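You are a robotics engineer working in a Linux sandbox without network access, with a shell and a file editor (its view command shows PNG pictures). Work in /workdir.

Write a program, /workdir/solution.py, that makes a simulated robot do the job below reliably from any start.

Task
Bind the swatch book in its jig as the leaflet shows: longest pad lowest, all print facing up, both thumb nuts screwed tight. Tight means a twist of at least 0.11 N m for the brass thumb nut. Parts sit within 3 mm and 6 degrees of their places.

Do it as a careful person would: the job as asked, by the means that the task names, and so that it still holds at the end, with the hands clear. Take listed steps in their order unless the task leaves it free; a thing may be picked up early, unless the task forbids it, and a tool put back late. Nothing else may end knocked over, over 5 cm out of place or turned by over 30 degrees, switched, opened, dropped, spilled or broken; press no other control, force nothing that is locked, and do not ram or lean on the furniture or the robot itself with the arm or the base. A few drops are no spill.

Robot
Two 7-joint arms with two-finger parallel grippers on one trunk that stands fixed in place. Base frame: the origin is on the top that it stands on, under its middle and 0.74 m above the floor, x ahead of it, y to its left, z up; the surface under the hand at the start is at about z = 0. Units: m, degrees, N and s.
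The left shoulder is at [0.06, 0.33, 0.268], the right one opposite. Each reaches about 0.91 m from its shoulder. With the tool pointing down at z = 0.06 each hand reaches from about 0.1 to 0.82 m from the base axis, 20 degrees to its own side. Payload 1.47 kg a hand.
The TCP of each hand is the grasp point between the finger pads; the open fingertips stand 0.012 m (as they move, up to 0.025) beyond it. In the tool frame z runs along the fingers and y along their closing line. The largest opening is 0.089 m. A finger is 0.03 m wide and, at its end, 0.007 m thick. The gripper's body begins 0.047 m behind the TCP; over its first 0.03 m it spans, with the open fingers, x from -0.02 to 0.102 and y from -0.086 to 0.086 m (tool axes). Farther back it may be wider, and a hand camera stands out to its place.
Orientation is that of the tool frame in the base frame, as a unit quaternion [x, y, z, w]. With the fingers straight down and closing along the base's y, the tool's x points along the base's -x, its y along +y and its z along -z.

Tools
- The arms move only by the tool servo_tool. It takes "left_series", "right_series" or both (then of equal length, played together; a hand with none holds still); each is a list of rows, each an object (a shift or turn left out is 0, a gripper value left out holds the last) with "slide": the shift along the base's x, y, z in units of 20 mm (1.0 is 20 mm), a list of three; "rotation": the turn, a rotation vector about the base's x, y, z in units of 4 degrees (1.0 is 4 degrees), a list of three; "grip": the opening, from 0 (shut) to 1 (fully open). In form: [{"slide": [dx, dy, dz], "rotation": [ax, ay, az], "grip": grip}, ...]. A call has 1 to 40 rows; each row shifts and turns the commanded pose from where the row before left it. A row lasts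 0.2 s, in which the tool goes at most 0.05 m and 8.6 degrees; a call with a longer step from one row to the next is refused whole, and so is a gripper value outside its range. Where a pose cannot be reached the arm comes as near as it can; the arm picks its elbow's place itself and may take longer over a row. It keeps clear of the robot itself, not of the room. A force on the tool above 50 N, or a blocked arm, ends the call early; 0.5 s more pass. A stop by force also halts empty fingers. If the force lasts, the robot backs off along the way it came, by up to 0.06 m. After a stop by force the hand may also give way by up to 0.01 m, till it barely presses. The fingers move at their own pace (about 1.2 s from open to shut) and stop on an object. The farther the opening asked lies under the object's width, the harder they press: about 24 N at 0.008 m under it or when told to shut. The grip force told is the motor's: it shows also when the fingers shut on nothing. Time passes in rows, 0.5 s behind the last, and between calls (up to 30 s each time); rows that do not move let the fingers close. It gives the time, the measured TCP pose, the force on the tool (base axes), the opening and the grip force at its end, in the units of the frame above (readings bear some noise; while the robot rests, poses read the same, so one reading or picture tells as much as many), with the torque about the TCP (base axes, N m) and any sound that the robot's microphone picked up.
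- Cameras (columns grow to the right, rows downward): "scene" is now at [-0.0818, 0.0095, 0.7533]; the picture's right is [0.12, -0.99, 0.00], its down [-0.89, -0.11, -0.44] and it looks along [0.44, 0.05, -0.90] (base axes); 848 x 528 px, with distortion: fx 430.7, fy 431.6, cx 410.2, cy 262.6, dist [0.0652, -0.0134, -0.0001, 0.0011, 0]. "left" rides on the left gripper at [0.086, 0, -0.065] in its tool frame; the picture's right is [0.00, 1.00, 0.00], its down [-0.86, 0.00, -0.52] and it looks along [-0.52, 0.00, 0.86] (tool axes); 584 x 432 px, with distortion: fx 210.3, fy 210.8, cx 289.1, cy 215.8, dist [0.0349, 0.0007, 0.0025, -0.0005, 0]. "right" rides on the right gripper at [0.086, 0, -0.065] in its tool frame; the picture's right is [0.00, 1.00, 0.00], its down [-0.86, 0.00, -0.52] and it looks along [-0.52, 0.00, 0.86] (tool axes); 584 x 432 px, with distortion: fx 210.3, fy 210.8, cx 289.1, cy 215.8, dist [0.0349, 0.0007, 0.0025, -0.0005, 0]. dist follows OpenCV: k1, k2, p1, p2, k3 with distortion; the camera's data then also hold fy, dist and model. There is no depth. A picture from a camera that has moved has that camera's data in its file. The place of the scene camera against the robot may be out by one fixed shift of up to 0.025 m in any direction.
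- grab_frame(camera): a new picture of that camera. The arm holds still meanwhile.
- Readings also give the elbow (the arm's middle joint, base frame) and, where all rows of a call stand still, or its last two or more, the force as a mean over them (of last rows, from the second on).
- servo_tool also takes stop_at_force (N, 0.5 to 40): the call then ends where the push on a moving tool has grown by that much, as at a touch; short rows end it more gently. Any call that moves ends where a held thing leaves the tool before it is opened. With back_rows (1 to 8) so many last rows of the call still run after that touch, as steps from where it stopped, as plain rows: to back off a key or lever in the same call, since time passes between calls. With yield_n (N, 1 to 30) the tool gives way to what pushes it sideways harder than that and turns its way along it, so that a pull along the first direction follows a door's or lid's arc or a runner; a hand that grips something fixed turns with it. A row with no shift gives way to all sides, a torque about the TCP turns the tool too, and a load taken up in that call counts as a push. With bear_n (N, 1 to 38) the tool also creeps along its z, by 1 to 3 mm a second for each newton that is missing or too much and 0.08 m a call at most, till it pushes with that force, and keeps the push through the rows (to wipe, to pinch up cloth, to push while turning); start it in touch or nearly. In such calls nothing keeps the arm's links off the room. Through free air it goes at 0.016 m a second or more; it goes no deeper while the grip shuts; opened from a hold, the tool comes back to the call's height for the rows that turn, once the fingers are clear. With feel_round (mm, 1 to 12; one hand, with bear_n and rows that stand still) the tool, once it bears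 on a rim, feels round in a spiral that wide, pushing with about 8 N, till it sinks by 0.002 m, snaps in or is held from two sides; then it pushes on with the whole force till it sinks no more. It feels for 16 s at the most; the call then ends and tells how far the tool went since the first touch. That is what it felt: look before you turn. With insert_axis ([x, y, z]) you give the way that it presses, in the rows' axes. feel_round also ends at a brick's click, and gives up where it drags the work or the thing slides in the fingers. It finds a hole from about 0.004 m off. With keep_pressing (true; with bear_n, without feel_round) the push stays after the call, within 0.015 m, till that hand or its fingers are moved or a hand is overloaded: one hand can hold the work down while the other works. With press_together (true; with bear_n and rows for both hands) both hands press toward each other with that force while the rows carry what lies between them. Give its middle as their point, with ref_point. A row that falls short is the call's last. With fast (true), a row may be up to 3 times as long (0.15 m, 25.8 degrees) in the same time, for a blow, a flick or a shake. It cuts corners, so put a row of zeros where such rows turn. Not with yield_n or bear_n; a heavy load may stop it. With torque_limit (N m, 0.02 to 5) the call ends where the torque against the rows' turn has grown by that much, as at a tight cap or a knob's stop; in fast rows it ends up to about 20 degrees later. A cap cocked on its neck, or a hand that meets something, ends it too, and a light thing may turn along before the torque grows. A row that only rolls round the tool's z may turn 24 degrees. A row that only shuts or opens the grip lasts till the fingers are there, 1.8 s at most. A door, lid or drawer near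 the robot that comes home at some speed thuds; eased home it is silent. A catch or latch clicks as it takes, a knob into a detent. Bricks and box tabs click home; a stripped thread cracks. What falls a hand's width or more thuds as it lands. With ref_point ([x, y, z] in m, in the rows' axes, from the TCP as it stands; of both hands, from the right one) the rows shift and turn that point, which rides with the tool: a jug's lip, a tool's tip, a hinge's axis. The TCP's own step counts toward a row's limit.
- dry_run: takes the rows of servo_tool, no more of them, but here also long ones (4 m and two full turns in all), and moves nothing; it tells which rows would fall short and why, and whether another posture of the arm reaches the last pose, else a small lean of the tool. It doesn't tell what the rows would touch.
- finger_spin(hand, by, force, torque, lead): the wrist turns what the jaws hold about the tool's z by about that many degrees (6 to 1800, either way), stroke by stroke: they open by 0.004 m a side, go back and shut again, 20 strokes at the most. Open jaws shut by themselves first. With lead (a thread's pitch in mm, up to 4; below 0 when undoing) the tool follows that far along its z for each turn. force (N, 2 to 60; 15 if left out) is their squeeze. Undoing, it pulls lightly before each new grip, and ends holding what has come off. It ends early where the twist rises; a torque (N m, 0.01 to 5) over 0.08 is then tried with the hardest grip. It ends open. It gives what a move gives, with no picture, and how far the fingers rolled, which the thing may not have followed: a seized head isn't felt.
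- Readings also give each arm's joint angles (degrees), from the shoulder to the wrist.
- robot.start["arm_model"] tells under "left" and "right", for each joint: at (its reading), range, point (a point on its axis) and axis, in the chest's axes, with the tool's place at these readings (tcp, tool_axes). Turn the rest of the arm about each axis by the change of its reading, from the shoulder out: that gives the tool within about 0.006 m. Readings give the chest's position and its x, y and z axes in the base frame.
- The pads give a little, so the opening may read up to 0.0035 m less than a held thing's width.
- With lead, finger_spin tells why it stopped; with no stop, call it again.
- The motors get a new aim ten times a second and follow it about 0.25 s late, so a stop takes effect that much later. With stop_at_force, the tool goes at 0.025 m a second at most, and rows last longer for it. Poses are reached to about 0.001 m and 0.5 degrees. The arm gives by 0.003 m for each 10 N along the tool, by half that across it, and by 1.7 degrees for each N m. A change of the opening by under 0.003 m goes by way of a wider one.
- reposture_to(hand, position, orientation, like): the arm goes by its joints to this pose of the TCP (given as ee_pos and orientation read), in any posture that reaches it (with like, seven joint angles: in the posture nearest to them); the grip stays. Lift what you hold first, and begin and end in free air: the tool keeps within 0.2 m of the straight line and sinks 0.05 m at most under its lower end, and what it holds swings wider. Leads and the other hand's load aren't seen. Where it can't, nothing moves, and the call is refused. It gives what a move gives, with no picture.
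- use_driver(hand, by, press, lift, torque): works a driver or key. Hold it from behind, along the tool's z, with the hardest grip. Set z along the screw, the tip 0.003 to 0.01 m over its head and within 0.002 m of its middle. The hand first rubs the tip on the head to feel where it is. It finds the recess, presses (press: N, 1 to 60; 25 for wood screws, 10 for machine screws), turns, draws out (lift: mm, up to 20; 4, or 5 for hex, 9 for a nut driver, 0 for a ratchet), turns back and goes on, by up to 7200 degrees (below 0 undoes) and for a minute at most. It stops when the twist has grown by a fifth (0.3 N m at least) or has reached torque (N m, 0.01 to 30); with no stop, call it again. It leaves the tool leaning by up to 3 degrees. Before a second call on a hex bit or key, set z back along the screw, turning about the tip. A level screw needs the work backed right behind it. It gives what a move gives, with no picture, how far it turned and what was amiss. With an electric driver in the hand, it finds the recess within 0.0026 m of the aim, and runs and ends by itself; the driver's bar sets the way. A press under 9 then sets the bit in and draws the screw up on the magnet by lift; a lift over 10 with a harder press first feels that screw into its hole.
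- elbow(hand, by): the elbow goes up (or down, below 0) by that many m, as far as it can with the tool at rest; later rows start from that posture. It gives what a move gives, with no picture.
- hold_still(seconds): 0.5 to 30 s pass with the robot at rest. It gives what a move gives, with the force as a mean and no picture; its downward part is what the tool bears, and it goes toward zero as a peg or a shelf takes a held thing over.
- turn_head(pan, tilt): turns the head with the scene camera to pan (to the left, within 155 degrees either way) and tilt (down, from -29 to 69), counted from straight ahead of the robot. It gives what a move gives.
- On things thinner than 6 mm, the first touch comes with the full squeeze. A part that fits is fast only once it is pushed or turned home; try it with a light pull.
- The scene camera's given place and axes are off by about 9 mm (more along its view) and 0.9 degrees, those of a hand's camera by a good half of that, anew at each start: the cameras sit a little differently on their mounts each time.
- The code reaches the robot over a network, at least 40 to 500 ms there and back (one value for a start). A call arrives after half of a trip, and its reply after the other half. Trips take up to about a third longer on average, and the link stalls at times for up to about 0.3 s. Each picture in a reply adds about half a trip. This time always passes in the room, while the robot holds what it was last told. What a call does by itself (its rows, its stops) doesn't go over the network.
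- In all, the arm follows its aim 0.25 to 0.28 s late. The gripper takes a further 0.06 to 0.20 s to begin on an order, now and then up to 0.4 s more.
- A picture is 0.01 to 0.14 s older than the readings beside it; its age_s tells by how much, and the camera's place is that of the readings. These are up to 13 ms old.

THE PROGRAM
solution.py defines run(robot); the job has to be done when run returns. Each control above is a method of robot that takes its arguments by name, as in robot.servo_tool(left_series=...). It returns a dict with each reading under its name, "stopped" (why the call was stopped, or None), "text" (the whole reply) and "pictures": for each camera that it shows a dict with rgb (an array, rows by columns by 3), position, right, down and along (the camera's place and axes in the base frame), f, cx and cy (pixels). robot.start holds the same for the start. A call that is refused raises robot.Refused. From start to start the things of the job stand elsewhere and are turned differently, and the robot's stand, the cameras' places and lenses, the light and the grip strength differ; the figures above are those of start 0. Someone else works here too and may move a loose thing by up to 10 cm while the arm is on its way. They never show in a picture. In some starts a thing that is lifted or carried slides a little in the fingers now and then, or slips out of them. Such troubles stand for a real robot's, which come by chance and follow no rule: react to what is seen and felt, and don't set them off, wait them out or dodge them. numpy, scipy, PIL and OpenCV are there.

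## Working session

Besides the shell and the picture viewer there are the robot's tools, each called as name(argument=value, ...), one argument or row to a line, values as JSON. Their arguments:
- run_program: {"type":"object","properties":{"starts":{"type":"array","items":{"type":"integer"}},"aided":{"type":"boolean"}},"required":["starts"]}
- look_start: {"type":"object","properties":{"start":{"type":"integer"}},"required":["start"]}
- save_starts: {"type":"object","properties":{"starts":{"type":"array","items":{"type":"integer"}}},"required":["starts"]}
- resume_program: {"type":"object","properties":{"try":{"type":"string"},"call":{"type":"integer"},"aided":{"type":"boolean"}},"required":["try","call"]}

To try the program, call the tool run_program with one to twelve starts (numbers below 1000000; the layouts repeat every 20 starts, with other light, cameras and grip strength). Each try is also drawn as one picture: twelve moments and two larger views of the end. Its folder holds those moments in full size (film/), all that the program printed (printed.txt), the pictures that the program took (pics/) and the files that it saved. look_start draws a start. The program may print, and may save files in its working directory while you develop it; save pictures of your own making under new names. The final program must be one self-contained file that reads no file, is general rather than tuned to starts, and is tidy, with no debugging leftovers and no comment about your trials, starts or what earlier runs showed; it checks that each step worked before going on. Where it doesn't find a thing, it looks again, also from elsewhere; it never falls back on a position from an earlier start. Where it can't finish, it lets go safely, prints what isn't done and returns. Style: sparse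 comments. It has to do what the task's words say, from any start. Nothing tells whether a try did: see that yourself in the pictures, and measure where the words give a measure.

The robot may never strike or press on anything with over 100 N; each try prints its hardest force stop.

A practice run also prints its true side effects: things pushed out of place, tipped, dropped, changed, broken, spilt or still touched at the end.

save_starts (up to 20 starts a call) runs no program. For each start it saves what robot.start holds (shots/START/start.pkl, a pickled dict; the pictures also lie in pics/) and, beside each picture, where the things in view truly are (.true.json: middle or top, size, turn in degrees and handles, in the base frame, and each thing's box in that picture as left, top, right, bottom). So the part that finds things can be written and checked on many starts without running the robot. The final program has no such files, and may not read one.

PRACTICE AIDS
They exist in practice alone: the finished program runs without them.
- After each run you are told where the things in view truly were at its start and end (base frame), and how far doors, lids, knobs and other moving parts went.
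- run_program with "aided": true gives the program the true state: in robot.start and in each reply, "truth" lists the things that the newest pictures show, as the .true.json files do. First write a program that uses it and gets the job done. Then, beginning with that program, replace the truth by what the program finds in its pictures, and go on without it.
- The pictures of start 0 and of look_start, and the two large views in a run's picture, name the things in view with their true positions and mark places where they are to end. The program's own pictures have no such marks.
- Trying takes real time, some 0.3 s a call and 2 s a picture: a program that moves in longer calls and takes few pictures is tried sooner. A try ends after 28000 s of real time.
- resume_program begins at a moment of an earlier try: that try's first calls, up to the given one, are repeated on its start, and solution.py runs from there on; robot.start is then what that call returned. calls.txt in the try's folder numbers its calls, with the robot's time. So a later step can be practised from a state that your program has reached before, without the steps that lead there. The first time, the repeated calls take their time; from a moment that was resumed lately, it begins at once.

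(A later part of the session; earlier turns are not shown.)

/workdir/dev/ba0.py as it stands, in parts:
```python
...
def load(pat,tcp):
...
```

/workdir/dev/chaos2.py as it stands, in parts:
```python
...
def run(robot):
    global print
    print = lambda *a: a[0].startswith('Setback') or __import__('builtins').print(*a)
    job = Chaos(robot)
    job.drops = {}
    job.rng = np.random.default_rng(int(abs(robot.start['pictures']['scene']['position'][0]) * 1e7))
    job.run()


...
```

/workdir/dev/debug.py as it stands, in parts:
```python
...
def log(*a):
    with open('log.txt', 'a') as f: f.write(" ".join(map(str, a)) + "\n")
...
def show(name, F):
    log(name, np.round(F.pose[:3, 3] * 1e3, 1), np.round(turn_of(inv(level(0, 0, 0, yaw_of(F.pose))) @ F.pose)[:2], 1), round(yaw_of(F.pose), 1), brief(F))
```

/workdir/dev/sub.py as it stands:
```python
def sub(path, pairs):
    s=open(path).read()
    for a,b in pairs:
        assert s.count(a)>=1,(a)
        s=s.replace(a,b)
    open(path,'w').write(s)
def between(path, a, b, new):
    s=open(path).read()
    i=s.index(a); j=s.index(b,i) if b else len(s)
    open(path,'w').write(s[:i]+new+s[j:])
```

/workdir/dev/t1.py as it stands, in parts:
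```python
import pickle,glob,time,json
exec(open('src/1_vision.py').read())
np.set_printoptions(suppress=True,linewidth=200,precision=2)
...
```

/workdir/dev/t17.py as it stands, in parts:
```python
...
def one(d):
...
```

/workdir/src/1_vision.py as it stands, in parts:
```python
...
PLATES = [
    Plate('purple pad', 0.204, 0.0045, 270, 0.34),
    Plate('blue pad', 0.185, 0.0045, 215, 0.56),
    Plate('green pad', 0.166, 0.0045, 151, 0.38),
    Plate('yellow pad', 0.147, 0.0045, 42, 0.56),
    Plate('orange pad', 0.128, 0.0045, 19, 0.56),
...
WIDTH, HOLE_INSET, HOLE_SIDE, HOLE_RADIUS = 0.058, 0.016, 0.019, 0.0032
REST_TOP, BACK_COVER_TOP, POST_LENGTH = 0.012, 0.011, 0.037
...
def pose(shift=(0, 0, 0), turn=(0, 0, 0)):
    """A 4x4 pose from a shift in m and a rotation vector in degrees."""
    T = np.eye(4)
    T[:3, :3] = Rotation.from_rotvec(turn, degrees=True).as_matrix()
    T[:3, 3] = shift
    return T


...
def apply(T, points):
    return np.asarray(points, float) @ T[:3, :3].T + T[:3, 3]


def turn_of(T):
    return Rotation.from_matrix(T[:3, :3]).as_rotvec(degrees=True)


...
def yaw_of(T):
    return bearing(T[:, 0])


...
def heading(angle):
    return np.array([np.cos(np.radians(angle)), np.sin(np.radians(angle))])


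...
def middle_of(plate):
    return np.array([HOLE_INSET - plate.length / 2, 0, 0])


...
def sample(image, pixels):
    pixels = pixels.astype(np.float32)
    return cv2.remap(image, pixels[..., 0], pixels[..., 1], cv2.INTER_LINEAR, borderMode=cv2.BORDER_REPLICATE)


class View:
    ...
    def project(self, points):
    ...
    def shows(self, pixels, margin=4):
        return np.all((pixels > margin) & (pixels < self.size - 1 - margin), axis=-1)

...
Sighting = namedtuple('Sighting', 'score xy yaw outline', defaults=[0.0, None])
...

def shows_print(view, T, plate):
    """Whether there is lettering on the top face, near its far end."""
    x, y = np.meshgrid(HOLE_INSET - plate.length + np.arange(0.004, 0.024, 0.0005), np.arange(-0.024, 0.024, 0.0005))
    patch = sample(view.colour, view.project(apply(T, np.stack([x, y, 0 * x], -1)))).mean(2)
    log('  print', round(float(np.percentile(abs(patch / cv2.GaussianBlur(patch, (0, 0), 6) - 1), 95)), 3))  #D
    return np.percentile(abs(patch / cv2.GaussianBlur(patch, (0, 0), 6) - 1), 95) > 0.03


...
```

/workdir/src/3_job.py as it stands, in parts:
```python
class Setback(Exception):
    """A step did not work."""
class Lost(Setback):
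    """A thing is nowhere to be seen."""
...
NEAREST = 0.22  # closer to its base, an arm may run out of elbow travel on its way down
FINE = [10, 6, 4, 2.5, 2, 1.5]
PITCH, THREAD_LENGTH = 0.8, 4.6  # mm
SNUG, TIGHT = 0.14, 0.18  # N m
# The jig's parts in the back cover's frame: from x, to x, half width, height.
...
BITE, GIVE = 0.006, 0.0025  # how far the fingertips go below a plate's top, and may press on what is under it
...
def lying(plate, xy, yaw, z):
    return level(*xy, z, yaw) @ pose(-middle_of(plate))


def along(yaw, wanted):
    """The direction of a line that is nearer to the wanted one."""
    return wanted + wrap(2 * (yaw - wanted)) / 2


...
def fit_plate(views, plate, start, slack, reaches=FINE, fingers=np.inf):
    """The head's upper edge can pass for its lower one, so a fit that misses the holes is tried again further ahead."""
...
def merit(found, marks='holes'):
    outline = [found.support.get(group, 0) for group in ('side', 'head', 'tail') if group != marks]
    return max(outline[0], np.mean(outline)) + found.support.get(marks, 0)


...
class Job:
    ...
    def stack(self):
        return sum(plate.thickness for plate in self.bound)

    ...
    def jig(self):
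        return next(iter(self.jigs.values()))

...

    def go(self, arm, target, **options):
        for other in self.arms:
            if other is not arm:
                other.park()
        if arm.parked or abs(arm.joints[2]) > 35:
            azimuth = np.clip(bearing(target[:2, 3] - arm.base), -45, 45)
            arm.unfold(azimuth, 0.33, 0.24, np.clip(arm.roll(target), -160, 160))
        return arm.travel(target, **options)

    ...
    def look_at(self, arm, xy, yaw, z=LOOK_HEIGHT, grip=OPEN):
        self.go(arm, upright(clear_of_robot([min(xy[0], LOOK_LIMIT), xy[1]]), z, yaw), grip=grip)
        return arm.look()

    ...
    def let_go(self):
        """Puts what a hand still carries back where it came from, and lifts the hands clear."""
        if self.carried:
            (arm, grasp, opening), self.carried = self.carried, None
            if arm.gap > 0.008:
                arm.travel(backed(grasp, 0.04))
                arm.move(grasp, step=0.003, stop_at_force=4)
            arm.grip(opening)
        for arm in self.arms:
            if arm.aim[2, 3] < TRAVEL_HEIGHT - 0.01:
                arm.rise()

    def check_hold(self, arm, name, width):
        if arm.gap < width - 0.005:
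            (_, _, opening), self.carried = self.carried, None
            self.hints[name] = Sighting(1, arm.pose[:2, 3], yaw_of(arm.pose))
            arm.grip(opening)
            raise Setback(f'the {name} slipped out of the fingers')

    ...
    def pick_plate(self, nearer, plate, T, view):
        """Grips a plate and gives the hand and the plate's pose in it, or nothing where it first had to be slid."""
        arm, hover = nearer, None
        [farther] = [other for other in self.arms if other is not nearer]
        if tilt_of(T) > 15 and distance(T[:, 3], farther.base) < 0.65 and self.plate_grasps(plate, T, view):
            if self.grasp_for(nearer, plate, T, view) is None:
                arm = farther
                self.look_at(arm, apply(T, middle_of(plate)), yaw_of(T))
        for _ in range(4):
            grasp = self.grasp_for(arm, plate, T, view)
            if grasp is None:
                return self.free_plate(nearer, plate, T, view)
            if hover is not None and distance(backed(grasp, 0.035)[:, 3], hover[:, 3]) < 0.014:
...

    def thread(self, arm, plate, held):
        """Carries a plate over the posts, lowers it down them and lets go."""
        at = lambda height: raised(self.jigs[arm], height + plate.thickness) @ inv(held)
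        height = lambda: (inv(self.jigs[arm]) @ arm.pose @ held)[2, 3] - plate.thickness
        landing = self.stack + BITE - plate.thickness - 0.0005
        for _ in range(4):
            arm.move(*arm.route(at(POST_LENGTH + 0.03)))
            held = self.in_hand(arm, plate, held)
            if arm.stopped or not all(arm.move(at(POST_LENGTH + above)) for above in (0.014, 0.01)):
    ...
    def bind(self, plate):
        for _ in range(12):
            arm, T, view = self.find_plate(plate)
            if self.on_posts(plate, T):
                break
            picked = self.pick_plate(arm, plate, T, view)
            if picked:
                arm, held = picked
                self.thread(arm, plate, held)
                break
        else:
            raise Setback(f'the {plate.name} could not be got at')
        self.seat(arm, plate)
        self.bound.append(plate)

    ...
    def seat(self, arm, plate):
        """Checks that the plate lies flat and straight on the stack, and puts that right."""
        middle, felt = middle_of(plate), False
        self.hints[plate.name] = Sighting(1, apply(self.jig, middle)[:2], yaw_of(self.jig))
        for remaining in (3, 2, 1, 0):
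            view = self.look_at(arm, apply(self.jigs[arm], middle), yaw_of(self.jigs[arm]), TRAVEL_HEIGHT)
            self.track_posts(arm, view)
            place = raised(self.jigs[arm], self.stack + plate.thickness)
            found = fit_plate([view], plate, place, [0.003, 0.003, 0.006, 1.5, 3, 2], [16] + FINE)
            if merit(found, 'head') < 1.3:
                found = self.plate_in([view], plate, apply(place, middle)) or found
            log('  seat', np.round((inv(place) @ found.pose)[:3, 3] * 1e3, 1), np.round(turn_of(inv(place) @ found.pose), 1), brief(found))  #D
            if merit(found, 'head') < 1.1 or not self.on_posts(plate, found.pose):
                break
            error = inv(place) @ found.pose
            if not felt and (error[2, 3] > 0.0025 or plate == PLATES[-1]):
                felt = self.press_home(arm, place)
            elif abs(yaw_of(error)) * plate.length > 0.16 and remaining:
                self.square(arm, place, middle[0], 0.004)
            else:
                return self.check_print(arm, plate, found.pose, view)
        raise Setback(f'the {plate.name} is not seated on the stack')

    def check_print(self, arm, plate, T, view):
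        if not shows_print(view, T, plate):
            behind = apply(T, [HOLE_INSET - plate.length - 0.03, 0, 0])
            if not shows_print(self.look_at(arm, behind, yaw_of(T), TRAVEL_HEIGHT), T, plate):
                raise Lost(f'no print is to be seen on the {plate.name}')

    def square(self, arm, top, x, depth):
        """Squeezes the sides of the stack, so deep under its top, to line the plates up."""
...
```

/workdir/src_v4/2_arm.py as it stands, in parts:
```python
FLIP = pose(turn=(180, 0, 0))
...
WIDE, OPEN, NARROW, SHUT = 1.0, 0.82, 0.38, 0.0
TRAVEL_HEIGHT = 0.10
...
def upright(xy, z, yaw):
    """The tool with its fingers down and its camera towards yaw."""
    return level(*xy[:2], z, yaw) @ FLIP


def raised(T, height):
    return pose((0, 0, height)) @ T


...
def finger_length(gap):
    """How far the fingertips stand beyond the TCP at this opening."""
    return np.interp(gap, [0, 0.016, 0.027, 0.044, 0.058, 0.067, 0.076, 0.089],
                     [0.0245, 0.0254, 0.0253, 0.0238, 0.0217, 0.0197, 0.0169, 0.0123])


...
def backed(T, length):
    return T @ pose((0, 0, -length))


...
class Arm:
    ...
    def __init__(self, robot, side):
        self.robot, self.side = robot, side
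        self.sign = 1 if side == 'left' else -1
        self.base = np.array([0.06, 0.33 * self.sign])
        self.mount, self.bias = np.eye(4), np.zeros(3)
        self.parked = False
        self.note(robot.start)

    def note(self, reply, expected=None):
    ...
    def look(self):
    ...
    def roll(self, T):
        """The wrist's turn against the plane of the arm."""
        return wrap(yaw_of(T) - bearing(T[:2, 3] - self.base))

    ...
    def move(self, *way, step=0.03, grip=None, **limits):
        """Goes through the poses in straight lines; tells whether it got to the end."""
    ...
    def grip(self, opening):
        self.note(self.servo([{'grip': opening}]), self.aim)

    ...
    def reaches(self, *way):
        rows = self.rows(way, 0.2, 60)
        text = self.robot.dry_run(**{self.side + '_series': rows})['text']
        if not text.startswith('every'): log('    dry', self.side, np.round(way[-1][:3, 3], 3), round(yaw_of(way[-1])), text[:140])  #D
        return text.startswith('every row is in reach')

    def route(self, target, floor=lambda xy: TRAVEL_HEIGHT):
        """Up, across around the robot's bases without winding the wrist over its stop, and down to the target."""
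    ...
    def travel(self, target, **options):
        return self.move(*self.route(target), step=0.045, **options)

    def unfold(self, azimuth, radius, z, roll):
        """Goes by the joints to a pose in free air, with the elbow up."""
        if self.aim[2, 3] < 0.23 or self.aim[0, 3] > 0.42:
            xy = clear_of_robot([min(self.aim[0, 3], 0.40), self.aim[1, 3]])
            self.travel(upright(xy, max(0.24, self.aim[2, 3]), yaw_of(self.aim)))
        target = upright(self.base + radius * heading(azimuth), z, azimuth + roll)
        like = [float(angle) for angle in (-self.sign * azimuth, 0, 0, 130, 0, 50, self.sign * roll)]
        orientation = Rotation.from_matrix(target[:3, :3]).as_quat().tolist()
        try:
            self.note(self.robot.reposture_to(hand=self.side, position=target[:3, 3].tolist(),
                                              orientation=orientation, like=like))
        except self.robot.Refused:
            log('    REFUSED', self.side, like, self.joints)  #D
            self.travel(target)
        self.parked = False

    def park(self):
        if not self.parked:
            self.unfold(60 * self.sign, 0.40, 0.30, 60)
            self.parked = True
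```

View /workdir/v/a.png

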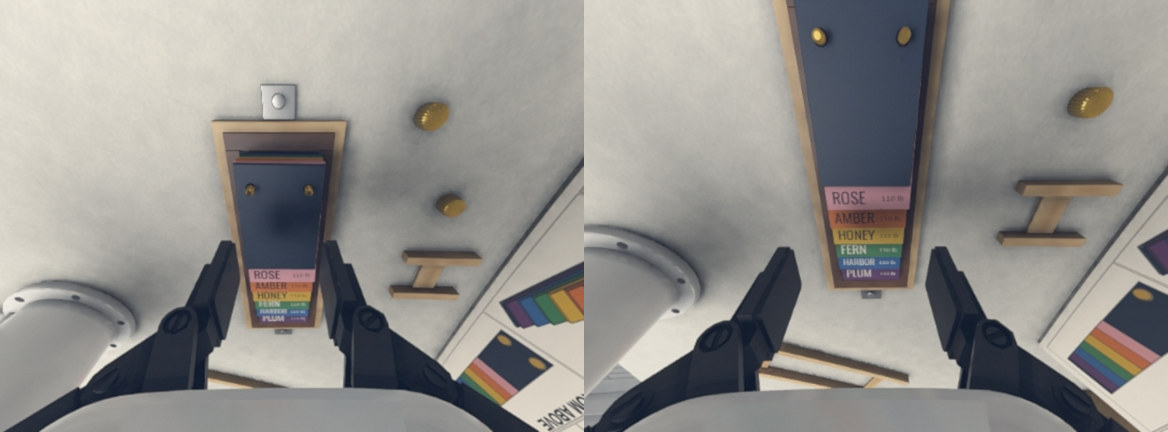

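```bash
cd /workdir; python3 - <<'E'
import pickle,glob
s=pickle.load(open(glob.glob('shots/*/start.pkl')[0],'rb'))
for side in ('left','right'):
    print(side,[j['range'] for j in s['arm_model'][side]['joints']] if 'joints' in s['arm_model'][side] else s['arm_model'][side])
E
python3 - <<'E'
import sys; sys.path.insert(0,'dev')
from sub import sub
sub('src/1_vision.py', [
("np.arange(0.004, 0.024, 0.0005), np.arange(-0.024, 0.024, 0.0005))","np.arange(0.006, 0.022, 0.0005), np.arange(-0.023, 0.023, 0.0005))"),
('''def shows_print(view, T, plate):
    """Whether there is lettering on the top face, near its far end."""''','''def lettering(view, T, plate):
    """The contrast of fine detail on the top face near its far end, where the print is."""'''),
('''    patch = sample(view.colour, view.project(apply(T, np.stack([x, y, 0 * x], -1)))).mean(2)
    log('  print', round(float(np.percentile(abs(patch / cv2.GaussianBlur(patch, (0, 0), 6) - 1), 95)), 3))  #D
    return np.percentile(abs(patch / cv2.GaussianBlur(patch, (0, 0), 6) - 1), 95) > 0.03
''','''    pixels = view.project(apply(T, np.stack([x, y, 0 * x], -1)))
    if not view.shows(pixels).all() or not sample(view.clear, pixels).all():
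        return 0.0
    patch = sample(view.colour, pixels).mean(2) + 1e-3
    log('  print', round(float(np.percentile(abs(patch / cv2.GaussianBlur(patch, (0, 0), 6) - 1), 95)), 3))  #D
    return np.percentile(abs(patch / cv2.GaussianBlur(patch, (0, 0), 6) - 1), 95)
''')])
sub('src/2_arm.py', [
('''    def park(self):''','''    def lay_level(self, y, z):
        """Points the hand across at the other arm, with its camera up; gives the upright pose that it came from."""
        home = upright((0.39, 0.17 * self.sign), z, -90 * self.sign)
        if self.parked:
            self.unfold(0, 0.33, 0.24, self.roll(home))
        self.move(*self.route(home), pose((0, y - home[1, 3], 0)) @ home @ pose(turn=(0, 90, 0)), step=0.02)
        log('  level', self.side, np.round(self.pose[:3, 3], 3), self.joints)  #D
        return home

    def park(self):''')])
sub('src/3_job.py', [
('''FINE = [10, 6, 4, 2.5, 2, 1.5]
''','''FINE = [10, 6, 4, 2.5, 2, 1.5]
PRINTED = 0.035
'''),
('''    def thread(self, arm, plate, held):''','''    def print_up(self, arm, plate, T, view):
        """Whether a plate's print is up; unless that is plain, the camera takes a closer look."""
        if lettering(view, T, plate) > 1.6 * PRINTED:
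            return True
        tail, yaw = apply(T, [HOLE_INSET - plate.length, 0, 0]), along(yaw_of(T), yaw_of(arm.aim))
        view = self.look_at(arm, tail[:2] - 0.03 * heading(yaw), yaw, TRAVEL_HEIGHT, WIDE)
        return lettering(view, T, plate) > PRINTED

    def turn_over(self, giver, plate, held):
        """Shows a plate's underside to the other hand, which takes it over if the print is there."""
        [taker] = [arm for arm in self.arms if arm is not giver]
        x = inv(held)[0, 3]
        z = 0.06 + plate.length + x
        homes = {giver: giver.lay_level(0.016 * giver.sign, z)}
        homes[taker] = taker.lay_level(0.06 * taker.sign, z)
        underside = giver.pose @ held @ pose((0, 0, -plate.thickness)) @ FLIP
        view = taker.look()
        found = fit_plate([view], plate, underside, [0.006, 0.003, 0.004, 2, 4, 2], [16] + FINE, x)
        show('  under', found); log('   ', np.round((inv(underside) @ found.pose)[:3, 3] * 1e3, 1), np.round(turn_of(inv(underside) @ found.pose), 1))  #D
        blank = lettering(view, found.pose, plate) < PRINTED
        holder, other = giver, taker
        if merit(found) > 1.15 and not blank:
            x = apply(inv(found.pose), giver.pose[:3, 3])[0]
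            grasp = found.pose @ pose((x + (0.035 if x < -0.05 else -0.035), 0, finger_length(WIDTH) - BITE)) @ FLIP
            if taker.move(backed(grasp, 0.025), grip=OPEN) and taker.move(grasp, step=0.004, stop_at_force=5):
                taker.grip(0.5)
            log('  taken', np.round((inv(grasp) @ taker.pose)[:3, 3] * 1e3, 1), taker.gap, taker.force, giver.gap)  #D
            if abs(taker.gap - WIDTH) < 0.0035:
                holder, other, place = taker, giver, self.carried[1] @ held
                held = inv(taker.pose) @ found.pose
                self.carried = taker, place @ inv(held), OPEN
            other.grip(OPEN)
        other.move(backed(other.aim, 0.05), homes[other])
        other.park()
        holder.move(homes[holder], step=0.02)
        self.check_hold(holder, plate.name, WIDTH)
        if holder is giver and not (blank and merit(found) > 1.15):
            raise Setback(f'the {plate.name} was not turned over')
        return holder, held

    def thread(self, arm, plate, held):'''),
('''            picked = self.pick_plate(arm, plate, T, view)
            if picked:
                arm, held = picked
                self.thread''','''            right_way_up = self.print_up(arm, plate, T, view)
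            picked = self.pick_plate(arm, plate, T, view)
            if picked:
                arm, held = picked if right_way_up else self.turn_over(plate, *picked)
                self.thread'''),
("def turn_over(self, giver, plate, held)","def turn_over(self, plate, giver, held)"),
('''            else:
                return self.check_print(arm, plate, found.pose, view)
''','''            elif self.print_up(arm, plate, found.pose, view):
                return
            else:
                raise Lost(f'no print is to be seen on the {plate.name}')
'''),
('''
    def check_print(self, arm, plate, T, view):
        if not shows_print(view, T, plate):
            behind = apply(T, [HOLE_INSET - plate.length - 0.03, 0, 0])
            if not shows_print(self.look_at(arm, behind, yaw_of(T), TRAVEL_HEIGHT), T, plate):
                raise Lost(f'no print is to be seen on the {plate.name}')
''',''),
])
E
cat > dev/flip.py <<'E'


_lettering, _force = lettering, [False]
def lettering(view, T, plate):
    value = _lettering(view, T, plate)
    return 1.0 if _force[0] else value


class Flip(Job):
    """Turns each plate print down, puts it back, and lets the job cope."""
    def thread(self, arm, plate, held):
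        if plate in self.flipped:
            return Job.thread(self, arm, plate, held)
        self.flipped.add(plate)
        log('FLIP', plate.name)
        _force[0] = True
        try:
            arm, held = self.turn_over(plate, arm, held)
        finally:
            _force[0] = False
        a, grasp, o = self.carried
        if not arm.reaches(*arm.route(backed(grasp, 0.04)), grasp):
            xy = apply(self.jig, [-0.06, 0.0, 0])[:2] + [-0.095 if self.jig[0, 3] > 0.28 else 0.1, 0]
            self.carried = arm, lying(plate, xy, yaw_of(self.jig), 0.012) @ inv(held), o
        self.hints[plate.name] = Sighting(1, apply(self.carried[1] @ held, middle_of(plate))[:2], yaw_of(self.carried[1]))
        raise Setback('')

    def fasten(self, side):
        raise Lost('end of test')


def run(robot):
    job = Flip(robot)
    job.flipped = set()
    job.run()
E
./build.sh dev/flip.py
```

```text
left {'at': [-90.03, 51.39, 112.28, 114.33, -46.32, 90.74, -147.48], 'range': [[-175.0, 175.0], [-116.0, 118.0], [-175.0, 175.0], [-3.0, 181.0], [-175.0, 175.0], [-95.0, 178.0], [-175.0, 175.0]], 'point': [[0.06, 0.33, 0.0], [0.06, 0.33, 0.0], [0.0599, 0.559, 0.1829], [0.1085, 0.5466, 0.1984], [0.4269, 0.4103, 0.2563], [0.4269, 0.4103, 0.2563], [0.491, 0.3695, 0.1593]], 'axis': [[0.0, 0.0, -1.0], [-1.0, -0.0006, 0.0], [0.0005, -0.7815, -0.624], [0.3788, 0.5776, -0.7231], [-0.8435, 0.537, -0.0128], [0.5371, 0.8435, 0.0], [0.0001, -0.0001, 1.0]], 'slides': [False, False, False, False, False, False, False], 'tcp': [0.4909, 0.3695, 0.0095], 'tool_axes': [[-1.0, -0.0006, 0.0001], [-0.0006, 1.0, 0.0001], [-0.0001, 0.0001, -1.0]]}
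right {'at': [24.42, 4.65, 13.08, 95.48, -1.06, 79.99, -142.37], 'range': [[-175.0, 175.0], [-116.0, 118.0], [-175.0, 175.0], [-3.0, 181.0], [-175.0, 175.0], [-95.0, 178.0], [-175.0, 175.0]], 'point': [[0.06, -0.33, 0.0], [0.06, -0.33, 0.0], [0.0816, -0.3202, 0.2921], [0.1231, -0.2883, 0.2879], [0.4017, -0.0752, 0.3047], [0.4017, -0.0752, 0.3047], [0.4619, -0.0287, 0.2077]], 'axis': [[0.0, 0.0, 1.0], [-0.4135, 0.9105, 0.0], [0.0738, 0.0335, 0.9967], [-0.6081, 0.7936, 0.0184], [0.7797, 0.6015, -0.1739], [-0.6108, 0.7918, 0.0001], [0.0, 0.0001, -1.0]], 'slides': [False, False, False, False, False, False, False], 'tcp': [0.4619, -0.0287, 0.0579], 'tool_axes': [[-1.0, -0.0003, 0.0], [-0.0003, 1.0, 0.0001], [0.0, 0.0001, -1.0]]}
```

run_program(
  starts=[38],
)

```text
start 38: the program ran to its end; ended at 1068 s after 591 calls; force stops 0; side effects: none; picture: runs/044_start38/film.png
truly, at the start (base frame, m): purple card pad middle [0.254, -0.351, 0.014], turned -88.0 degrees; blue card pad middle [0.369, 0.304, 0.014], turned -86.0 degrees; green card pad middle [0.189, 0.29, 0.014], turned -86.0 degrees; yellow card pad middle [0.344, -0.348, 0.014], turned -88.0 degrees; orange card pad middle [0.279, 0.297, 0.014], turned -86.0 degrees; pink card pad middle [0.164, -0.355, 0.014], turned -88.0 degrees; front cover middle [0.437, -0.044, 0.014], turned -58.0 degrees; brass thumb nut middle [0.189, -0.051, 0.007], turned 110.0 degrees; brass thumb nut middle [0.55, 0.178, 0.007], turned 166.0 degrees; card rest middle [0.279, 0.297, 0.006], turned -86.0 degrees; cover board carton middle [0.7, 0.41, 0.045], turned -88.0 degrees; cover rest middle [0.437, -0.044, 0.006], turned -58.0 degrees; back cover middle [0.31, -0.03, 0.028], turned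 -90.0 degrees; leaflet middle [0.647, -0.12, 0.133], turned -93.0 degrees; card rest middle [0.254, -0.351, 0.006], turned -88.0 degrees
truly, at the end (base frame, m): purple card pad middle [0.31, -0.027, 0.013], turned -90.0 degrees; blue card pad middle [0.31, -0.017, 0.018], turned -90.0 degrees; green card pad middle [0.311, -0.007, 0.022], turned -90.0 degrees; yellow card pad middle [0.311, 0.002, 0.027], turned -90.0 degrees; orange card pad middle [0.311, 0.011, 0.031], turned -91.0 degrees; pink card pad middle [0.311, 0.021, 0.036], turned -90.0 degrees; front cover middle [0.311, 0.03, 0.039], turned -90.0 degrees; brass thumb nut middle [0.189, -0.051, 0.007], turned 110.0 degrees; brass thumb nut middle [0.55, 0.178, 0.007], turned 166.0 degrees; card rest middle [0.253, -0.351, 0.006], turned -88.0 degrees
Setback: 
Setback: 
Setback: 
Setback: the green pad slipped out of the fingers
Setback: 
Setback: the orange pad slipped out of the fingers
Setback: 
Setback: 
Setback: end of test
Stopped: end of test. Not done: tightening 2 of the 2 thumb nuts.
```

```bash
cd /workdir; grep -E "FLIP|level|under|taken|print|SETBACK|SHORT|stopped|dry|^    \[" runs/044_start38/log.txt | grep -v "force on the tool changed" | cut -c1-150 | head -130
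```

```text
  print 0.183
FLIP purple pad
  level right [ 0.39  -0.015  0.177] [111.5, -80.5, -97.5, 149.6, 49.1, 15.4, -141.5]
  level left [0.39  0.06  0.178] [22.3, 12.8, -18.0, 147.2, 95.7, 92.1, -159.4]
  under [390.4   5.3 263.6] [-12.7 -89.1] -73.8 he1.00 ho0.97 si0.96
    [-0.3  0.1 -0.6] [-0.3  0.2  0. ]
  print 0.01
  taken [-0.4 -0.  -0.4] 0.0581 [-0.9  0.2 -0.6] 0.058
SETBACK 
    SHORT left [ 0.286 -0.322  0.24 ] [-0.0032  0.0006 -0.0114] [69.0, 61.9, 10.9, 21.8, -9.7, 96.8, 165.3]
  print 0.007
  print 0.013
  level right [ 0.39  -0.016  0.178] [106.6, -98.7, -108.1, 153.2, -19.3, 8.7, -90.7]
  level left [0.39  0.059 0.179] [23.5, 12.4, -18.9, 147.6, 96.1, 91.9, -159.1]
  under [389.3   4.  263.2] [ 52.8 -78.3] -158.2 he1.00 ho0.93 si0.92
    [-0.1 -0.2  0. ] [-0.3  0.1  0.1]
  print 0.149
  taken [-0.  -0.7 -1.1] 0.0581 [-0.5 -0.6 -0.1] 0.0581
  print 0.152
  print 0.1
FLIP blue pad
  level left [0.39  0.015 0.166] [110.2, -89.2, -101.2, 151.5, 27.4, 10.1, -127.3]
  level right [ 0.39  -0.059  0.168] [22.5, 15.1, -18.3, 146.7, 95.7, 92.8, -161.0]
  under [390.7  -5.3 244.8] [-68.9 -69.5] 179.1 he1.00 ho0.85 si1.00
    [ 2.  -1.   0.3] [-0.3  0.1 -0.3]
  print 0.007
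  taken [-0.   0.1  0.2] 0.0581 [ 0.7 -0.5 -0.1] 0.058
    dry right [0.366 0.338 0.032] 94 right hand would fall short: row 13 (row 13: the arm is stretched; short by 0.017 m and 1.0 degrees; no clear pos
SETBACK 
  print 0.007
  print 0.013
  print 0.006
  print 0.013
  level right [ 0.39  -0.017  0.168] [52.8, 19.2, -40.9, 146.4, 107.1, 97.0, -158.8]
  level left [0.39  0.06  0.169] [21.2, 14.6, -16.9, 147.2, 96.4, 92.5, -160.8]
  under [390.    3.7 244.3] [ 18.2 -88.3] -113.3 he0.89 ho0.90 si0.96
    [-0.1 -0.  -0.1] [-0.   0.3  0. ]
  print 0.107
  taken [-0.5 -0.   0.9] 0.058 [-0.8  0.4 -0.4] 0.0581
  print 0.121
  print 0.121
    dry left [0.188 0.291 0.032] 94 left hand would fall short: row 3, 4, 5 (row 3: the arm would meet the robot's body; short by 0.007 m and 0.0 degr
    dry left [0.189 0.279 0.032] 94 left hand would fall short: row 4, 5 (row 4: joint 2, 4 at its end (1 is at the shoulder); short by 0.031 m and 0.
    dry left [0.187 0.303 0.032] 94 left hand would fall short: row 3, 4, 5 (row 3: the arm would meet the robot's body; short by 0.017 m and 1.0 degr
  print 0.135
    dry left [0.188 0.291 0.032] 94 left hand would fall short: row 3, 4, 5 (row 3: joint 2, 4 at its end (1 is at the shoulder); short by 0.006 m and
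    dry left [0.189 0.279 0.032] 94 left hand would fall short: row 4, 5 (row 4: joint 2, 4 at its end (1 is at the shoulder); short by 0.031 m and 0.
    dry left [0.187 0.303 0.032] 94 left hand would fall short: row 3, 4, 5 (row 3: the arm would meet the robot's body; short by 0.017 m and 1.0 degr
    dry left [0.278 0.298 0.041] 94 left hand would fall short: row 2, 3 (row 2: joint 2, 4 at its end (1 is at the shoulder); short by 0.022 m and 0.
  print 0.117
FLIP green pad
  level left [0.389 0.018 0.158] [108.4, -94.4, -106.2, 152.4, 4.3, 9.0, -110.7]
  level right [ 0.39  -0.061  0.157] [20.4, 17.2, -16.5, 146.4, 96.0, 93.4, -162.6]
  under [389.8  -4.3 227. ] [ 53.4 -77.8] 21.2 he0.78 ho0.75 si0.96
    [ 1.6 -0.6  1.2] [-0.1  0.3 -0.4]
  print 0.008
  taken [0.7 0.1 1. ] 0.058 [-0.7 -0.7  0.3] 0.0579
SETBACK 
    SHORT right [0.286 0.324 0.24 ] [-0.0006  0.0003 -0.0124] [67.7, 64.4, 20.8, 18.1, -19.0, 98.3, -19.2]
  print 0.007
  print 0.011
    left 479.1 [0.2806 0.2919 0.1022] [0.  1.5 0.1] ['stopped in row 7 (left hand): the held thing left the tool; the commanded pose is now the measur
  level left [0.281 0.292 0.102] [9.6, -42.4, 0.5, 174.0, 0.5, 48.4, 94.9]
  level right [ 0.389 -0.059  0.159] [21.6, 17.0, -17.3, 146.7, 96.4, 93.5, -162.6]
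  under [288.2 362.   85.2] [178.3  -0.1] 85.4 he0.11 ho0.50 si0.38
    [ 3.3  1.4 -2.7] [-1.5  2.3 -0.5]
  print 0.065
SETBACK the green pad slipped out of the fingers
  print 0.006
  print 0.012
  level left [0.39  0.016 0.158] [108.1, -96.8, -108.1, 152.3, -4.5, 8.6, -104.7]
  level right [ 0.39  -0.059  0.159] [21.6, 16.7, -17.2, 146.7, 96.6, 93.1, -162.1]
  under [390.6  -6.4 223.9] [ 40.2 -83. ] 38.7 he0.78 ho0.75 si0.98
    [-0.6 -1.1  1.4] [ 0.4  0.2 -0.2]
  print 0.188
  taken [-0.6 -0.2  0. ] 0.0581 [-0.3  0.3  1.2] 0.0578
  print 0.16
  print 0.122
FLIP yellow pad
  level right [ 0.39  -0.016  0.149] [24.6, 19.6, -12.7, 144.5, 103.2, 90.8, -163.3]
  level left [0.391 0.06  0.149] [18.1, 18.6, -13.7, 145.8, 96.3, 92.7, -163.9]
  under [389.8   6.1 206.2] [  5.3 -89. ] -96.5 he0.89 ho0.80 si0.98
    [-0.9 -1.5  1.6] [ 0.3  0.9 -0.4]
  print 0.007
  taken [-0.6  0.  -0.7] 0.0581 [-0.6 -1.   0.5] 0.0579
SETBACK 
    SHORT left [ 0.342 -0.312  0.24 ] [-0.0007  0.0007 -0.0445] [65.2, 63.5, 5.2, 24.2, -4.9, 92.2, 159.4]
  print 0.006
  print 0.008
  level right [ 0.39  -0.016  0.149] [18.0, 19.1, -6.0, 144.6, 102.4, 88.6, -163.4]
  level left [0.39 0.06 0.15] [18.4, 18.3, -13.9, 145.8, 96.2, 92.7, -163.5]
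  under [390.2   4.7 206. ] [ -4.5 -89. ] -83.8 he0.94 ho0.65 si0.93
    [-1.1  0.5  0.9] [0.5 0.8 0.1]
  print 0.11
  taken [ 0.5 -0.1  0.4] 0.0576 [-1.3  0.8  0.8] 0.0578
  print 0.108
  print 0.073
FLIP orange pad
    left 712.8 [0.3869 0.1897 0.1333] [0.1 0.5 0.1] ['stopped in row 30 (left hand): the held thing left the tool; the commanded pose is now the measu
  level left [0.387 0.19  0.133] [54.8, -15.9, -31.3, 147.7, -11.6, 46.7, -29.4]
  level right [ 0.391 -0.061  0.14 ] [18.1, 20.6, -14.1, 145.2, 96.2, 93.4, -165.0]
  under [409.7 150.5 117.8] [178.6  -0. ] -62.3 he0.28 ho0.25 si0.55
    [-2.6 -0.8 -4.5] [-0.4  1.2  0.4]
  print 0.256
SETBACK the orange pad slipped out of the fingers
  print 0.092
  print 0.099
  print 0.107
    dry right [ 0.162 -0.354  0.032] 92 right hand would fall short: row 4, 5, 6 (row 4: the arm would meet the robot's body; short by 0.044 m and 1.0
    dry right [ 0.163 -0.366  0.032] 92 right hand would fall short: row 3, 4, 5 (row 3: the arm would meet the robot's body; short by 0.036 m and 1.0
    dry right [ 0.162 -0.342  0.032] 92 right hand would fall short: row 4, 5, 6 (row 4: the arm would meet the robot's body; short by 0.051 m and 2.0
    dry right [ 0.262 -0.351  0.041] 92 right hand would fall short: row 1, 2, 3, 4 (row 1: the arm would meet the robot's body; short by 0.024 m and 
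  print 0.109
FLIP pink pad
  level right [ 0.391 -0.017  0.132] [56.1, 30.4, -43.8, 144.6, 111.7, 105.3, -161.7]
  level left [0.389 0.06  0.131] [15.0, 22.3, -10.5, 144.6, 95.9, 92.8, -166.3]
  under [391.   5. 169.] [ 17.4 -88.3] -112.1 he0.28 ho0.93 si0.95
    [-0.3  0.6  1.6] [0.3 0.5 0. ]
  print 0.006
  taken [ 0.5  0.  -0.2] 0.0581 [-1.1  0.   0. ] 0.058
    dry left [ 0.26  -0.385  0.033] 92 left hand would fall short: row 14, 15, 16, 17 (row 14: the arm is stretched; short by 0.005 m and 1.0 degrees;
SETBACK 
  print 0.005
  print 0.013
  level right [ 0.39  -0.017  0.131] [46.9, 26.9, -34.9, 144.0, 108.1, 100.4, -162.7]
  level left [0.391 0.06  0.13 ] [15.5, 22.7, -11.1, 144.4, 96.2, 93.1, -166.6]
  under [389.7   4.2 170.3] [-35.4 -84.7] -42.0 he0.44 ho0.93 si1.00
    [ 0.8 -0.3  0.4] [2.6 0.4 0.2]
  print 0.092
  taken [-0.3  0.2  0.1] 0.0577 [-0.2  0.2  0.5] 0.0581
```

```bash
cd /workdir; python3 - <<'E'
import sys; sys.path.insert(0,'dev')
from sub import sub, between
between('src/2_arm.py','    def lay_level(','    def park(self):','''    def lay_level(self, short, z):
        """Points the hand at the other arm, camera up, so far short of the midline."""
        self.stance = upright((0.39, 0.17 * self.sign), z, -90 * self.sign)
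        self.unfold(0, 0.33, 0.24, self.roll(self.stance))
        self.move(*self.route(self.stance), self.stance @ pose((0.17 - short, 0, 0), (0, 90, 0)), step=0.02)
        log('  level', self.side, np.round(self.pose[:3, 3], 3), self.joints)  #D

    def stand_up(self):
        if self.stance is not None:
            self.move(backed(self.aim, 0.05), self.stance, step=0.02)
            self.stance = None

''')
sub('src/2_arm.py',[("        self.parked = False\n        self.note(robot.start)","        self.parked, self.stance = False, None\n        self.note(robot.start)")])
between('src/3_job.py','    def turn_over(','    def thread(','''    def turn_over(self, plate, giver, held):
        """Shows a plate's underside to the other hand, which takes it over unless that side is the blank one."""
        taker, x = self.other(giver), inv(held)[0, 3]
        for arm, short in ((giver, 0.016), (taker, 0.06)):
            arm.lay_level(short, 0.06 + plate.length + x)
            self.check_hold(giver, plate.name, WIDTH)
        view, underside = taker.look(), giver.pose @ held @ pose((0, 0, -plate.thickness)) @ FLIP
        found = fit_plate([view], plate, underside, [0.006, 0.003, 0.004, 2, 4, 2], [16] + FINE, x)
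        show('  under', found); log('   ', np.round((inv(underside) @ found.pose)[:3, 3] * 1e3, 1), np.round(turn_of(inv(underside) @ found.pose), 1))  #D
        if merit(found) < 1.15:
            raise Setback(f'the underside of the {plate.name} was not seen')
        holder = giver
        if lettering(view, found.pose, plate) > PRINTED:
            x = apply(inv(found.pose), giver.pose[:3, 3])[0] + (0.035 if x < -0.05 else -0.035)
            grasp = found.pose @ pose((x, 0, finger_length(WIDTH) - BITE)) @ FLIP
            if taker.move(backed(grasp, 0.025), grip=OPEN) and taker.move(grasp, step=0.004, stop_at_force=5):
                taker.grip(0.5)
            log('  taken', np.round((inv(grasp) @ taker.pose)[:3, 3] * 1e3, 1), taker.gap, taker.force, giver.gap)  #D
            if abs(taker.gap - WIDTH) > 0.0035:
                taker.grip(OPEN)
                raise Setback(f'the {plate.name} was not handed over')
            holder, origin, held = taker, self.carried[1] @ held, inv(taker.pose) @ found.pose
            self.carried = taker, origin @ inv(held), OPEN
            giver.grip(OPEN)
        self.other(holder).park()
        holder.stand_up()
        return holder, held

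''')
sub('src/2_arm.py',[("        if not self.parked:\n            self.unfold(60","        if not self.parked:\n            self.stand_up()\n            self.unfold(60")])
sub('src/3_job.py',[
('''    def go(self, arm, target, **options):
        for other in self.arms:
            if other is not arm:
                other.park()
''','''    def other(self, arm):
        return self.arms[arm is self.arms[0]]

    def go(self, arm, target, **options):
        self.other(arm).park()
'''),
('''        arm, hover = nearer, None
        [farther] = [other for other in self.arms if other is not nearer]
''','''        arm, farther, hover = nearer, self.other(nearer), None
'''),
('''and lifts the hands clear."""
        if self.carried:
''','''and lifts the hands clear."""
        for arm in self.arms:
            arm.stand_up()
        if self.carried:
'''),
('''                arm.travel(backed(grasp, 0.04))
                arm.move(grasp, step=0.003''','''                self.go(arm, backed(grasp, 0.04))
                arm.move(grasp, step=0.003'''),
])
E
cat > dev/flip.py <<'E'


_lettering, _force = lettering, [None]
def lettering(view, T, plate):
    value = _lettering(view, T, plate)
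    return value if _force[0] is None else _force[0]


class Flip(Job):
    """Turns some plates print down and drops them, and lets the job cope; others get a needless look at the underside."""
    def thread(self, arm, plate, held):
        k = (PLATES.index(plate) + self.shift) % 3
        if plate in self.flipped or k == 0 and plate != PLATES[-1]:
            return Job.thread(self, arm, plate, held)
        if k == 1 and plate != PLATES[-1] and PLATES.index(plate) < 4:
            self.flipped.add(plate)
            log('NEEDLESS', plate.name)
            arm, held = self.turn_over(plate, arm, held)
            return Job.thread(self, arm, plate, held)
        log('FLIP', plate.name)
        _force[0] = 1.0
        try:
            arm, held = self.turn_over(plate, arm, held)
        finally:
            _force[0] = None
        self.flipped.add(plate)
        rng = self.rng
        target = raised(self.jigs[arm], POST_LENGTH + 0.03 + plate.thickness) @ inv(held)
        target = pose((*(heading(rng.uniform(0, 360)) * rng.uniform(0.03, 0.1)), 0)) @ target @ pose(turn=(0, 0, rng.normal(0, 10)))
        arm.move(*arm.route(target))
        self.check_hold(arm, plate.name, WIDTH)
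        arm.grip(OPEN)
        self.carried = None
        self.hints[plate.name] = Sighting(1, arm.pose[:2, 3], yaw_of(arm.pose))
        raise Setback('')

    def fasten(self, side):
        self.look_at(self.arms[0], apply(self.jig, [-0.1, 0, 0]), yaw_of(self.jig), 0.13, WIDE)
        raise Lost('end of test')


def run(robot):
    global print
    print = lambda *a: a[0] == 'Setback: ' or __import__('builtins').print(*a)
    job = Flip(robot)
    job.flipped = set()
    job.rng = np.random.default_rng(int(abs(robot.start['pictures']['scene']['position'][0]) * 1e7))
    job.shift = int(job.rng.integers(3))
    job.run()
E
./build.sh dev/flip.py
```

```text
(no output)
```

run_program(
  starts=[14,21,23,37],
  aided=true,
)

```text
start 14: the program ran to its end; ended at 880 s after 502 calls; force stops 0; side effects: none; picture: runs/045_start14/film.png
truly, at the start (base frame, m): purple card pad middle [0.233, -0.542, 0.014], turned -118.0 degrees; blue card pad middle [0.36, 0.033, 0.014], turned -112.0 degrees; green card pad middle [0.193, 0.1, 0.014], turned -112.0 degrees; yellow card pad middle [0.312, -0.585, 0.014], turned -118.0 degrees; orange card pad middle [0.276, 0.066, 0.014], turned -112.0 degrees; pink card pad middle [0.153, -0.5, 0.014], turned -118.0 degrees; front cover middle [0.471, -0.26, 0.014], turned -91.0 degrees; brass thumb nut middle [0.457, -0.173, 0.007], turned -98.0 degrees; brass thumb nut middle [0.389, -0.155, 0.007], turned 131.0 degrees; card rest middle [0.276, 0.066, 0.006], turned -112.0 degrees; leaflet middle [0.636, -0.261, 0.133], turned -91.0 degrees; cover rest middle [0.471, -0.26, 0.006], turned -91.0 degrees; back cover middle [0.31, -0.23, 0.028], turned -90.0 degrees; cover board carton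 middle [0.7, 0.21, 0.045], turned -88.0 degrees; card rest middle [0.233, -0.542, 0.006], turned -118.0 degrees
truly, at the end (base frame, m): purple card pad middle [0.31, -0.226, 0.013], turned -90.0 degrees; blue card pad middle [0.31, -0.217, 0.018], turned -90.0 degrees; green card pad middle [0.31, -0.207, 0.022], turned -90.0 degrees; yellow card pad middle [0.31, -0.198, 0.027], turned -90.0 degrees; orange card pad middle [0.31, -0.188, 0.031], turned -90.0 degrees; pink card pad middle [0.31, -0.179, 0.036], turned -90.0 degrees; front cover middle [0.31, -0.169, 0.039], turned -90.0 degrees; brass thumb nut middle [0.457, -0.173, 0.007], turned -98.0 degrees; brass thumb nut middle [0.389, -0.155, 0.007], turned 131.0 degrees; card rest middle [0.233, -0.542, 0.006], turned -118.0 degrees
Setback: end of test
Stopped: end of test. Not done: tightening 2 of the 2 thumb nuts.

start 21: the program ran to its end; ended at 1448 s after 780 calls; force stops 0; side effects: none; picture: runs/045_start21/film.png
truly, at the start (base frame, m): purple card pad middle [0.295, -0.314, 0.014], turned -100.0 degrees; blue card pad middle [0.37, 0.271, 0.014], turned -99.0 degrees; green card pad middle [0.192, 0.298, 0.014], turned -99.0 degrees; yellow card pad middle [0.384, -0.329, 0.014], turned -100.0 degrees; orange card pad middle [0.281, 0.285, 0.014], turned -99.0 degrees; pink card pad middle [0.206, -0.299, 0.014], turned -100.0 degrees; front cover middle [0.404, -0.02, 0.014], turned -116.0 degrees; brass thumb nut middle [0.192, 0.039, 0.007], turned 143.0 degrees; brass thumb nut middle [0.36, 0.439, 0.007], turned 137.0 degrees; leaflet middle [0.6, -0.038, 0.133], turned -88.0 degrees; cover rest middle [0.404, -0.02, 0.006], turned -116.0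 degrees; cover board carton middle [0.65, 0.46, 0.045], turned -88.0 degrees; back cover middle [0.26, 0.02, 0.028], turned -90.0 degrees; card rest middle [0.281, 0.285, 0.006], turned -99.0 degrees; card rest middle [0.295, -0.314, 0.006], turned -100.0 degrees
truly, at the end (base frame, m): purple card pad middle [0.26, 0.022, 0.013], turned -90.0 degrees; blue card pad middle [0.26, 0.032, 0.018], turned -91.0 degrees; green card pad middle [0.26, 0.041, 0.022], turned -90.0 degrees; yellow card pad middle [0.261, 0.051, 0.027], turned -90.0 degrees; orange card pad middle [0.26, 0.06, 0.031], turned -90.0 degrees; pink card pad middle [0.26, 0.069, 0.036], turned -90.0 degrees; front cover middle [0.261, 0.079, 0.039], turned -90.0 degrees; brass thumb nut middle [0.161, 0.034, 0.007], turned 132.0 degrees; brass thumb nut middle [0.36, 0.439, 0.007], turned 137.0 degrees
Setback: the purple pad slipped out of the fingers
Setback: the green pad slipped out of the fingers
Setback: the green pad slipped out of the fingers
Setback: the green pad slipped out of the fingers
Setback: the orange pad slipped out of the fingers
Setback: the orange pad slipped out of the fingers
Setback: the orange pad slipped out of the fingers
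Setback: the pink pad slipped out of the fingers
Setback: the pink pad slipped out of the fingers
Setback: the pink pad slipped out of the fingers
Setback: the pink pad has moved
Setback: no print is to be seen on the front cover
Stopped: no print is to be seen on the front cover. Not done: placing the front cover, tightening 2 of the 2 thumb nuts.

start 23: the program ran to its end; ended at 910 s after 409 calls; force stops 0; side effects: none; picture: runs/045_start23/film.png
truly, at the start (base frame, m): purple card pad middle [0.245, -0.181, 0.014], turned -89.0 degrees; blue card pad middle [0.376, 0.302, 0.014], turned -93.0 degrees; green card pad middle [0.196, 0.31, 0.014], turned -93.0 degrees; yellow card pad middle [0.335, -0.18, 0.014], turned -89.0 degrees; orange card pad middle [0.286, 0.306, 0.014], turned -93.0 degrees; pink card pad middle [0.155, -0.181, 0.014], turned -89.0 degrees; front cover middle [0.467, -0.009, 0.014], turned -64.0 degrees; brass thumb nut middle [0.438, 0.091, 0.007], turned -78.0 degrees; brass thumb nut middle [0.502, 0.128, 0.007], turned -31.0 degrees; cover rest middle [0.467, -0.009, 0.006], turned -64.0 degrees; card rest middle [0.286, 0.306, 0.006], turned -93.0 degrees; leaflet middle [0.668, 0.147, 0.133], turned -90.0 degrees; cover board carton middle [0.7, 0.51, 0.045], turned -88.0 degrees; back cover middle [0.31, 0.07, 0.028], turned -90.0 degrees; binding post carton middle [0.68, -0.36, 0.025], turned -95.0 degrees; card rest middle [0.245, -0.181, 0.006], turned -89.0 degrees
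truly, at the end (base frame, m): purple card pad middle [0.31, 0.073, 0.013], turned -90.0 degrees; blue card pad middle [0.31, 0.082, 0.018], turned -90.0 degrees; green card pad middle [0.309, 0.092, 0.022], turned -90.0 degrees; yellow card pad middle [0.311, 0.102, 0.027], turned -90.0 degrees; orange card pad middle [0.311, 0.112, 0.031], turned -90.0 degrees; pink card pad middle [0.31, 0.12, 0.036], turned -90.0 degrees; front cover middle [0.467, -0.009, 0.013], turned -64.0 degrees; brass thumb nut middle [0.438, 0.091, 0.007], turned -78.0 degrees; brass thumb nut middle [0.502, 0.128, 0.007], turned -31.0 degrees
Setback: no print is to be seen on the pink pad
Stopped: no print is to be seen on the pink pad. Not done: placing the pink pad, placing the front cover, tightening 2 of the 2 thumb nuts.

start 37: the program ran to its end; ended at 976 s after 532 calls; force stops 0; side effects: none; picture: runs/045_start37/film.png
truly, at the start (base frame, m): purple card pad middle [0.285, -0.298, 0.014], turned -97.0 degrees; blue card pad middle [0.478, 0.273, 0.014], turned -110.0 degrees; green card pad middle [0.309, 0.336, 0.014], turned -110.0 degrees; yellow card pad middle [0.374, -0.308, 0.014], turned -97.0 degrees; orange card pad middle [0.394, 0.305, 0.014], turned -110.0 degrees; pink card pad middle [0.196, -0.287, 0.014], turned -97.0 degrees; front cover middle [0.466, 0.013, 0.014], turned -74.0 degrees; brass thumb nut middle [0.164, 0.162, 0.007], turned 98.0 degrees; brass thumb nut middle [0.476, 0.126, 0.007], turned 139.0 degrees; back cover middle [0.31, 0.02, 0.028], turned -90.0 degrees; cover rest middle [0.466, 0.013, 0.006], turned -74.0 degrees; leaflet middle [0.65, -0.013, 0.133], turned -90.0 degrees; card rest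 middle [0.394, 0.305, 0.006], turned -110.0 degrees; card rest middle [0.285, -0.298, 0.006], turned -97.0 degrees
truly, at the end (base frame, m): purple card pad middle [0.31, 0.023, 0.013], turned -90.0 degrees; blue card pad middle [0.31, 0.033, 0.018], turned -90.0 degrees; green card pad middle [0.309, 0.043, 0.022], turned -90.0 degrees; yellow card pad middle [0.31, 0.052, 0.027], turned -90.0 degrees; orange card pad middle [0.309, 0.062, 0.031], turned -90.0 degrees; pink card pad middle [0.311, 0.071, 0.036], turned -90.0 degrees; front cover middle [0.31, 0.081, 0.039], turned -90.0 degrees; brass thumb nut middle [0.164, 0.162, 0.007], turned 98.0 degrees; brass thumb nut middle [0.476, 0.126, 0.007], turned 139.0 degrees
Setback: the orange pad slipped out of the fingers
Setback: the orange pad was not handed over
Setback: no print is to be seen on the front cover
Stopped: no print is to be seen on the front cover. Not done: placing the front cover, tightening 2 of the 2 thumb nuts.
```

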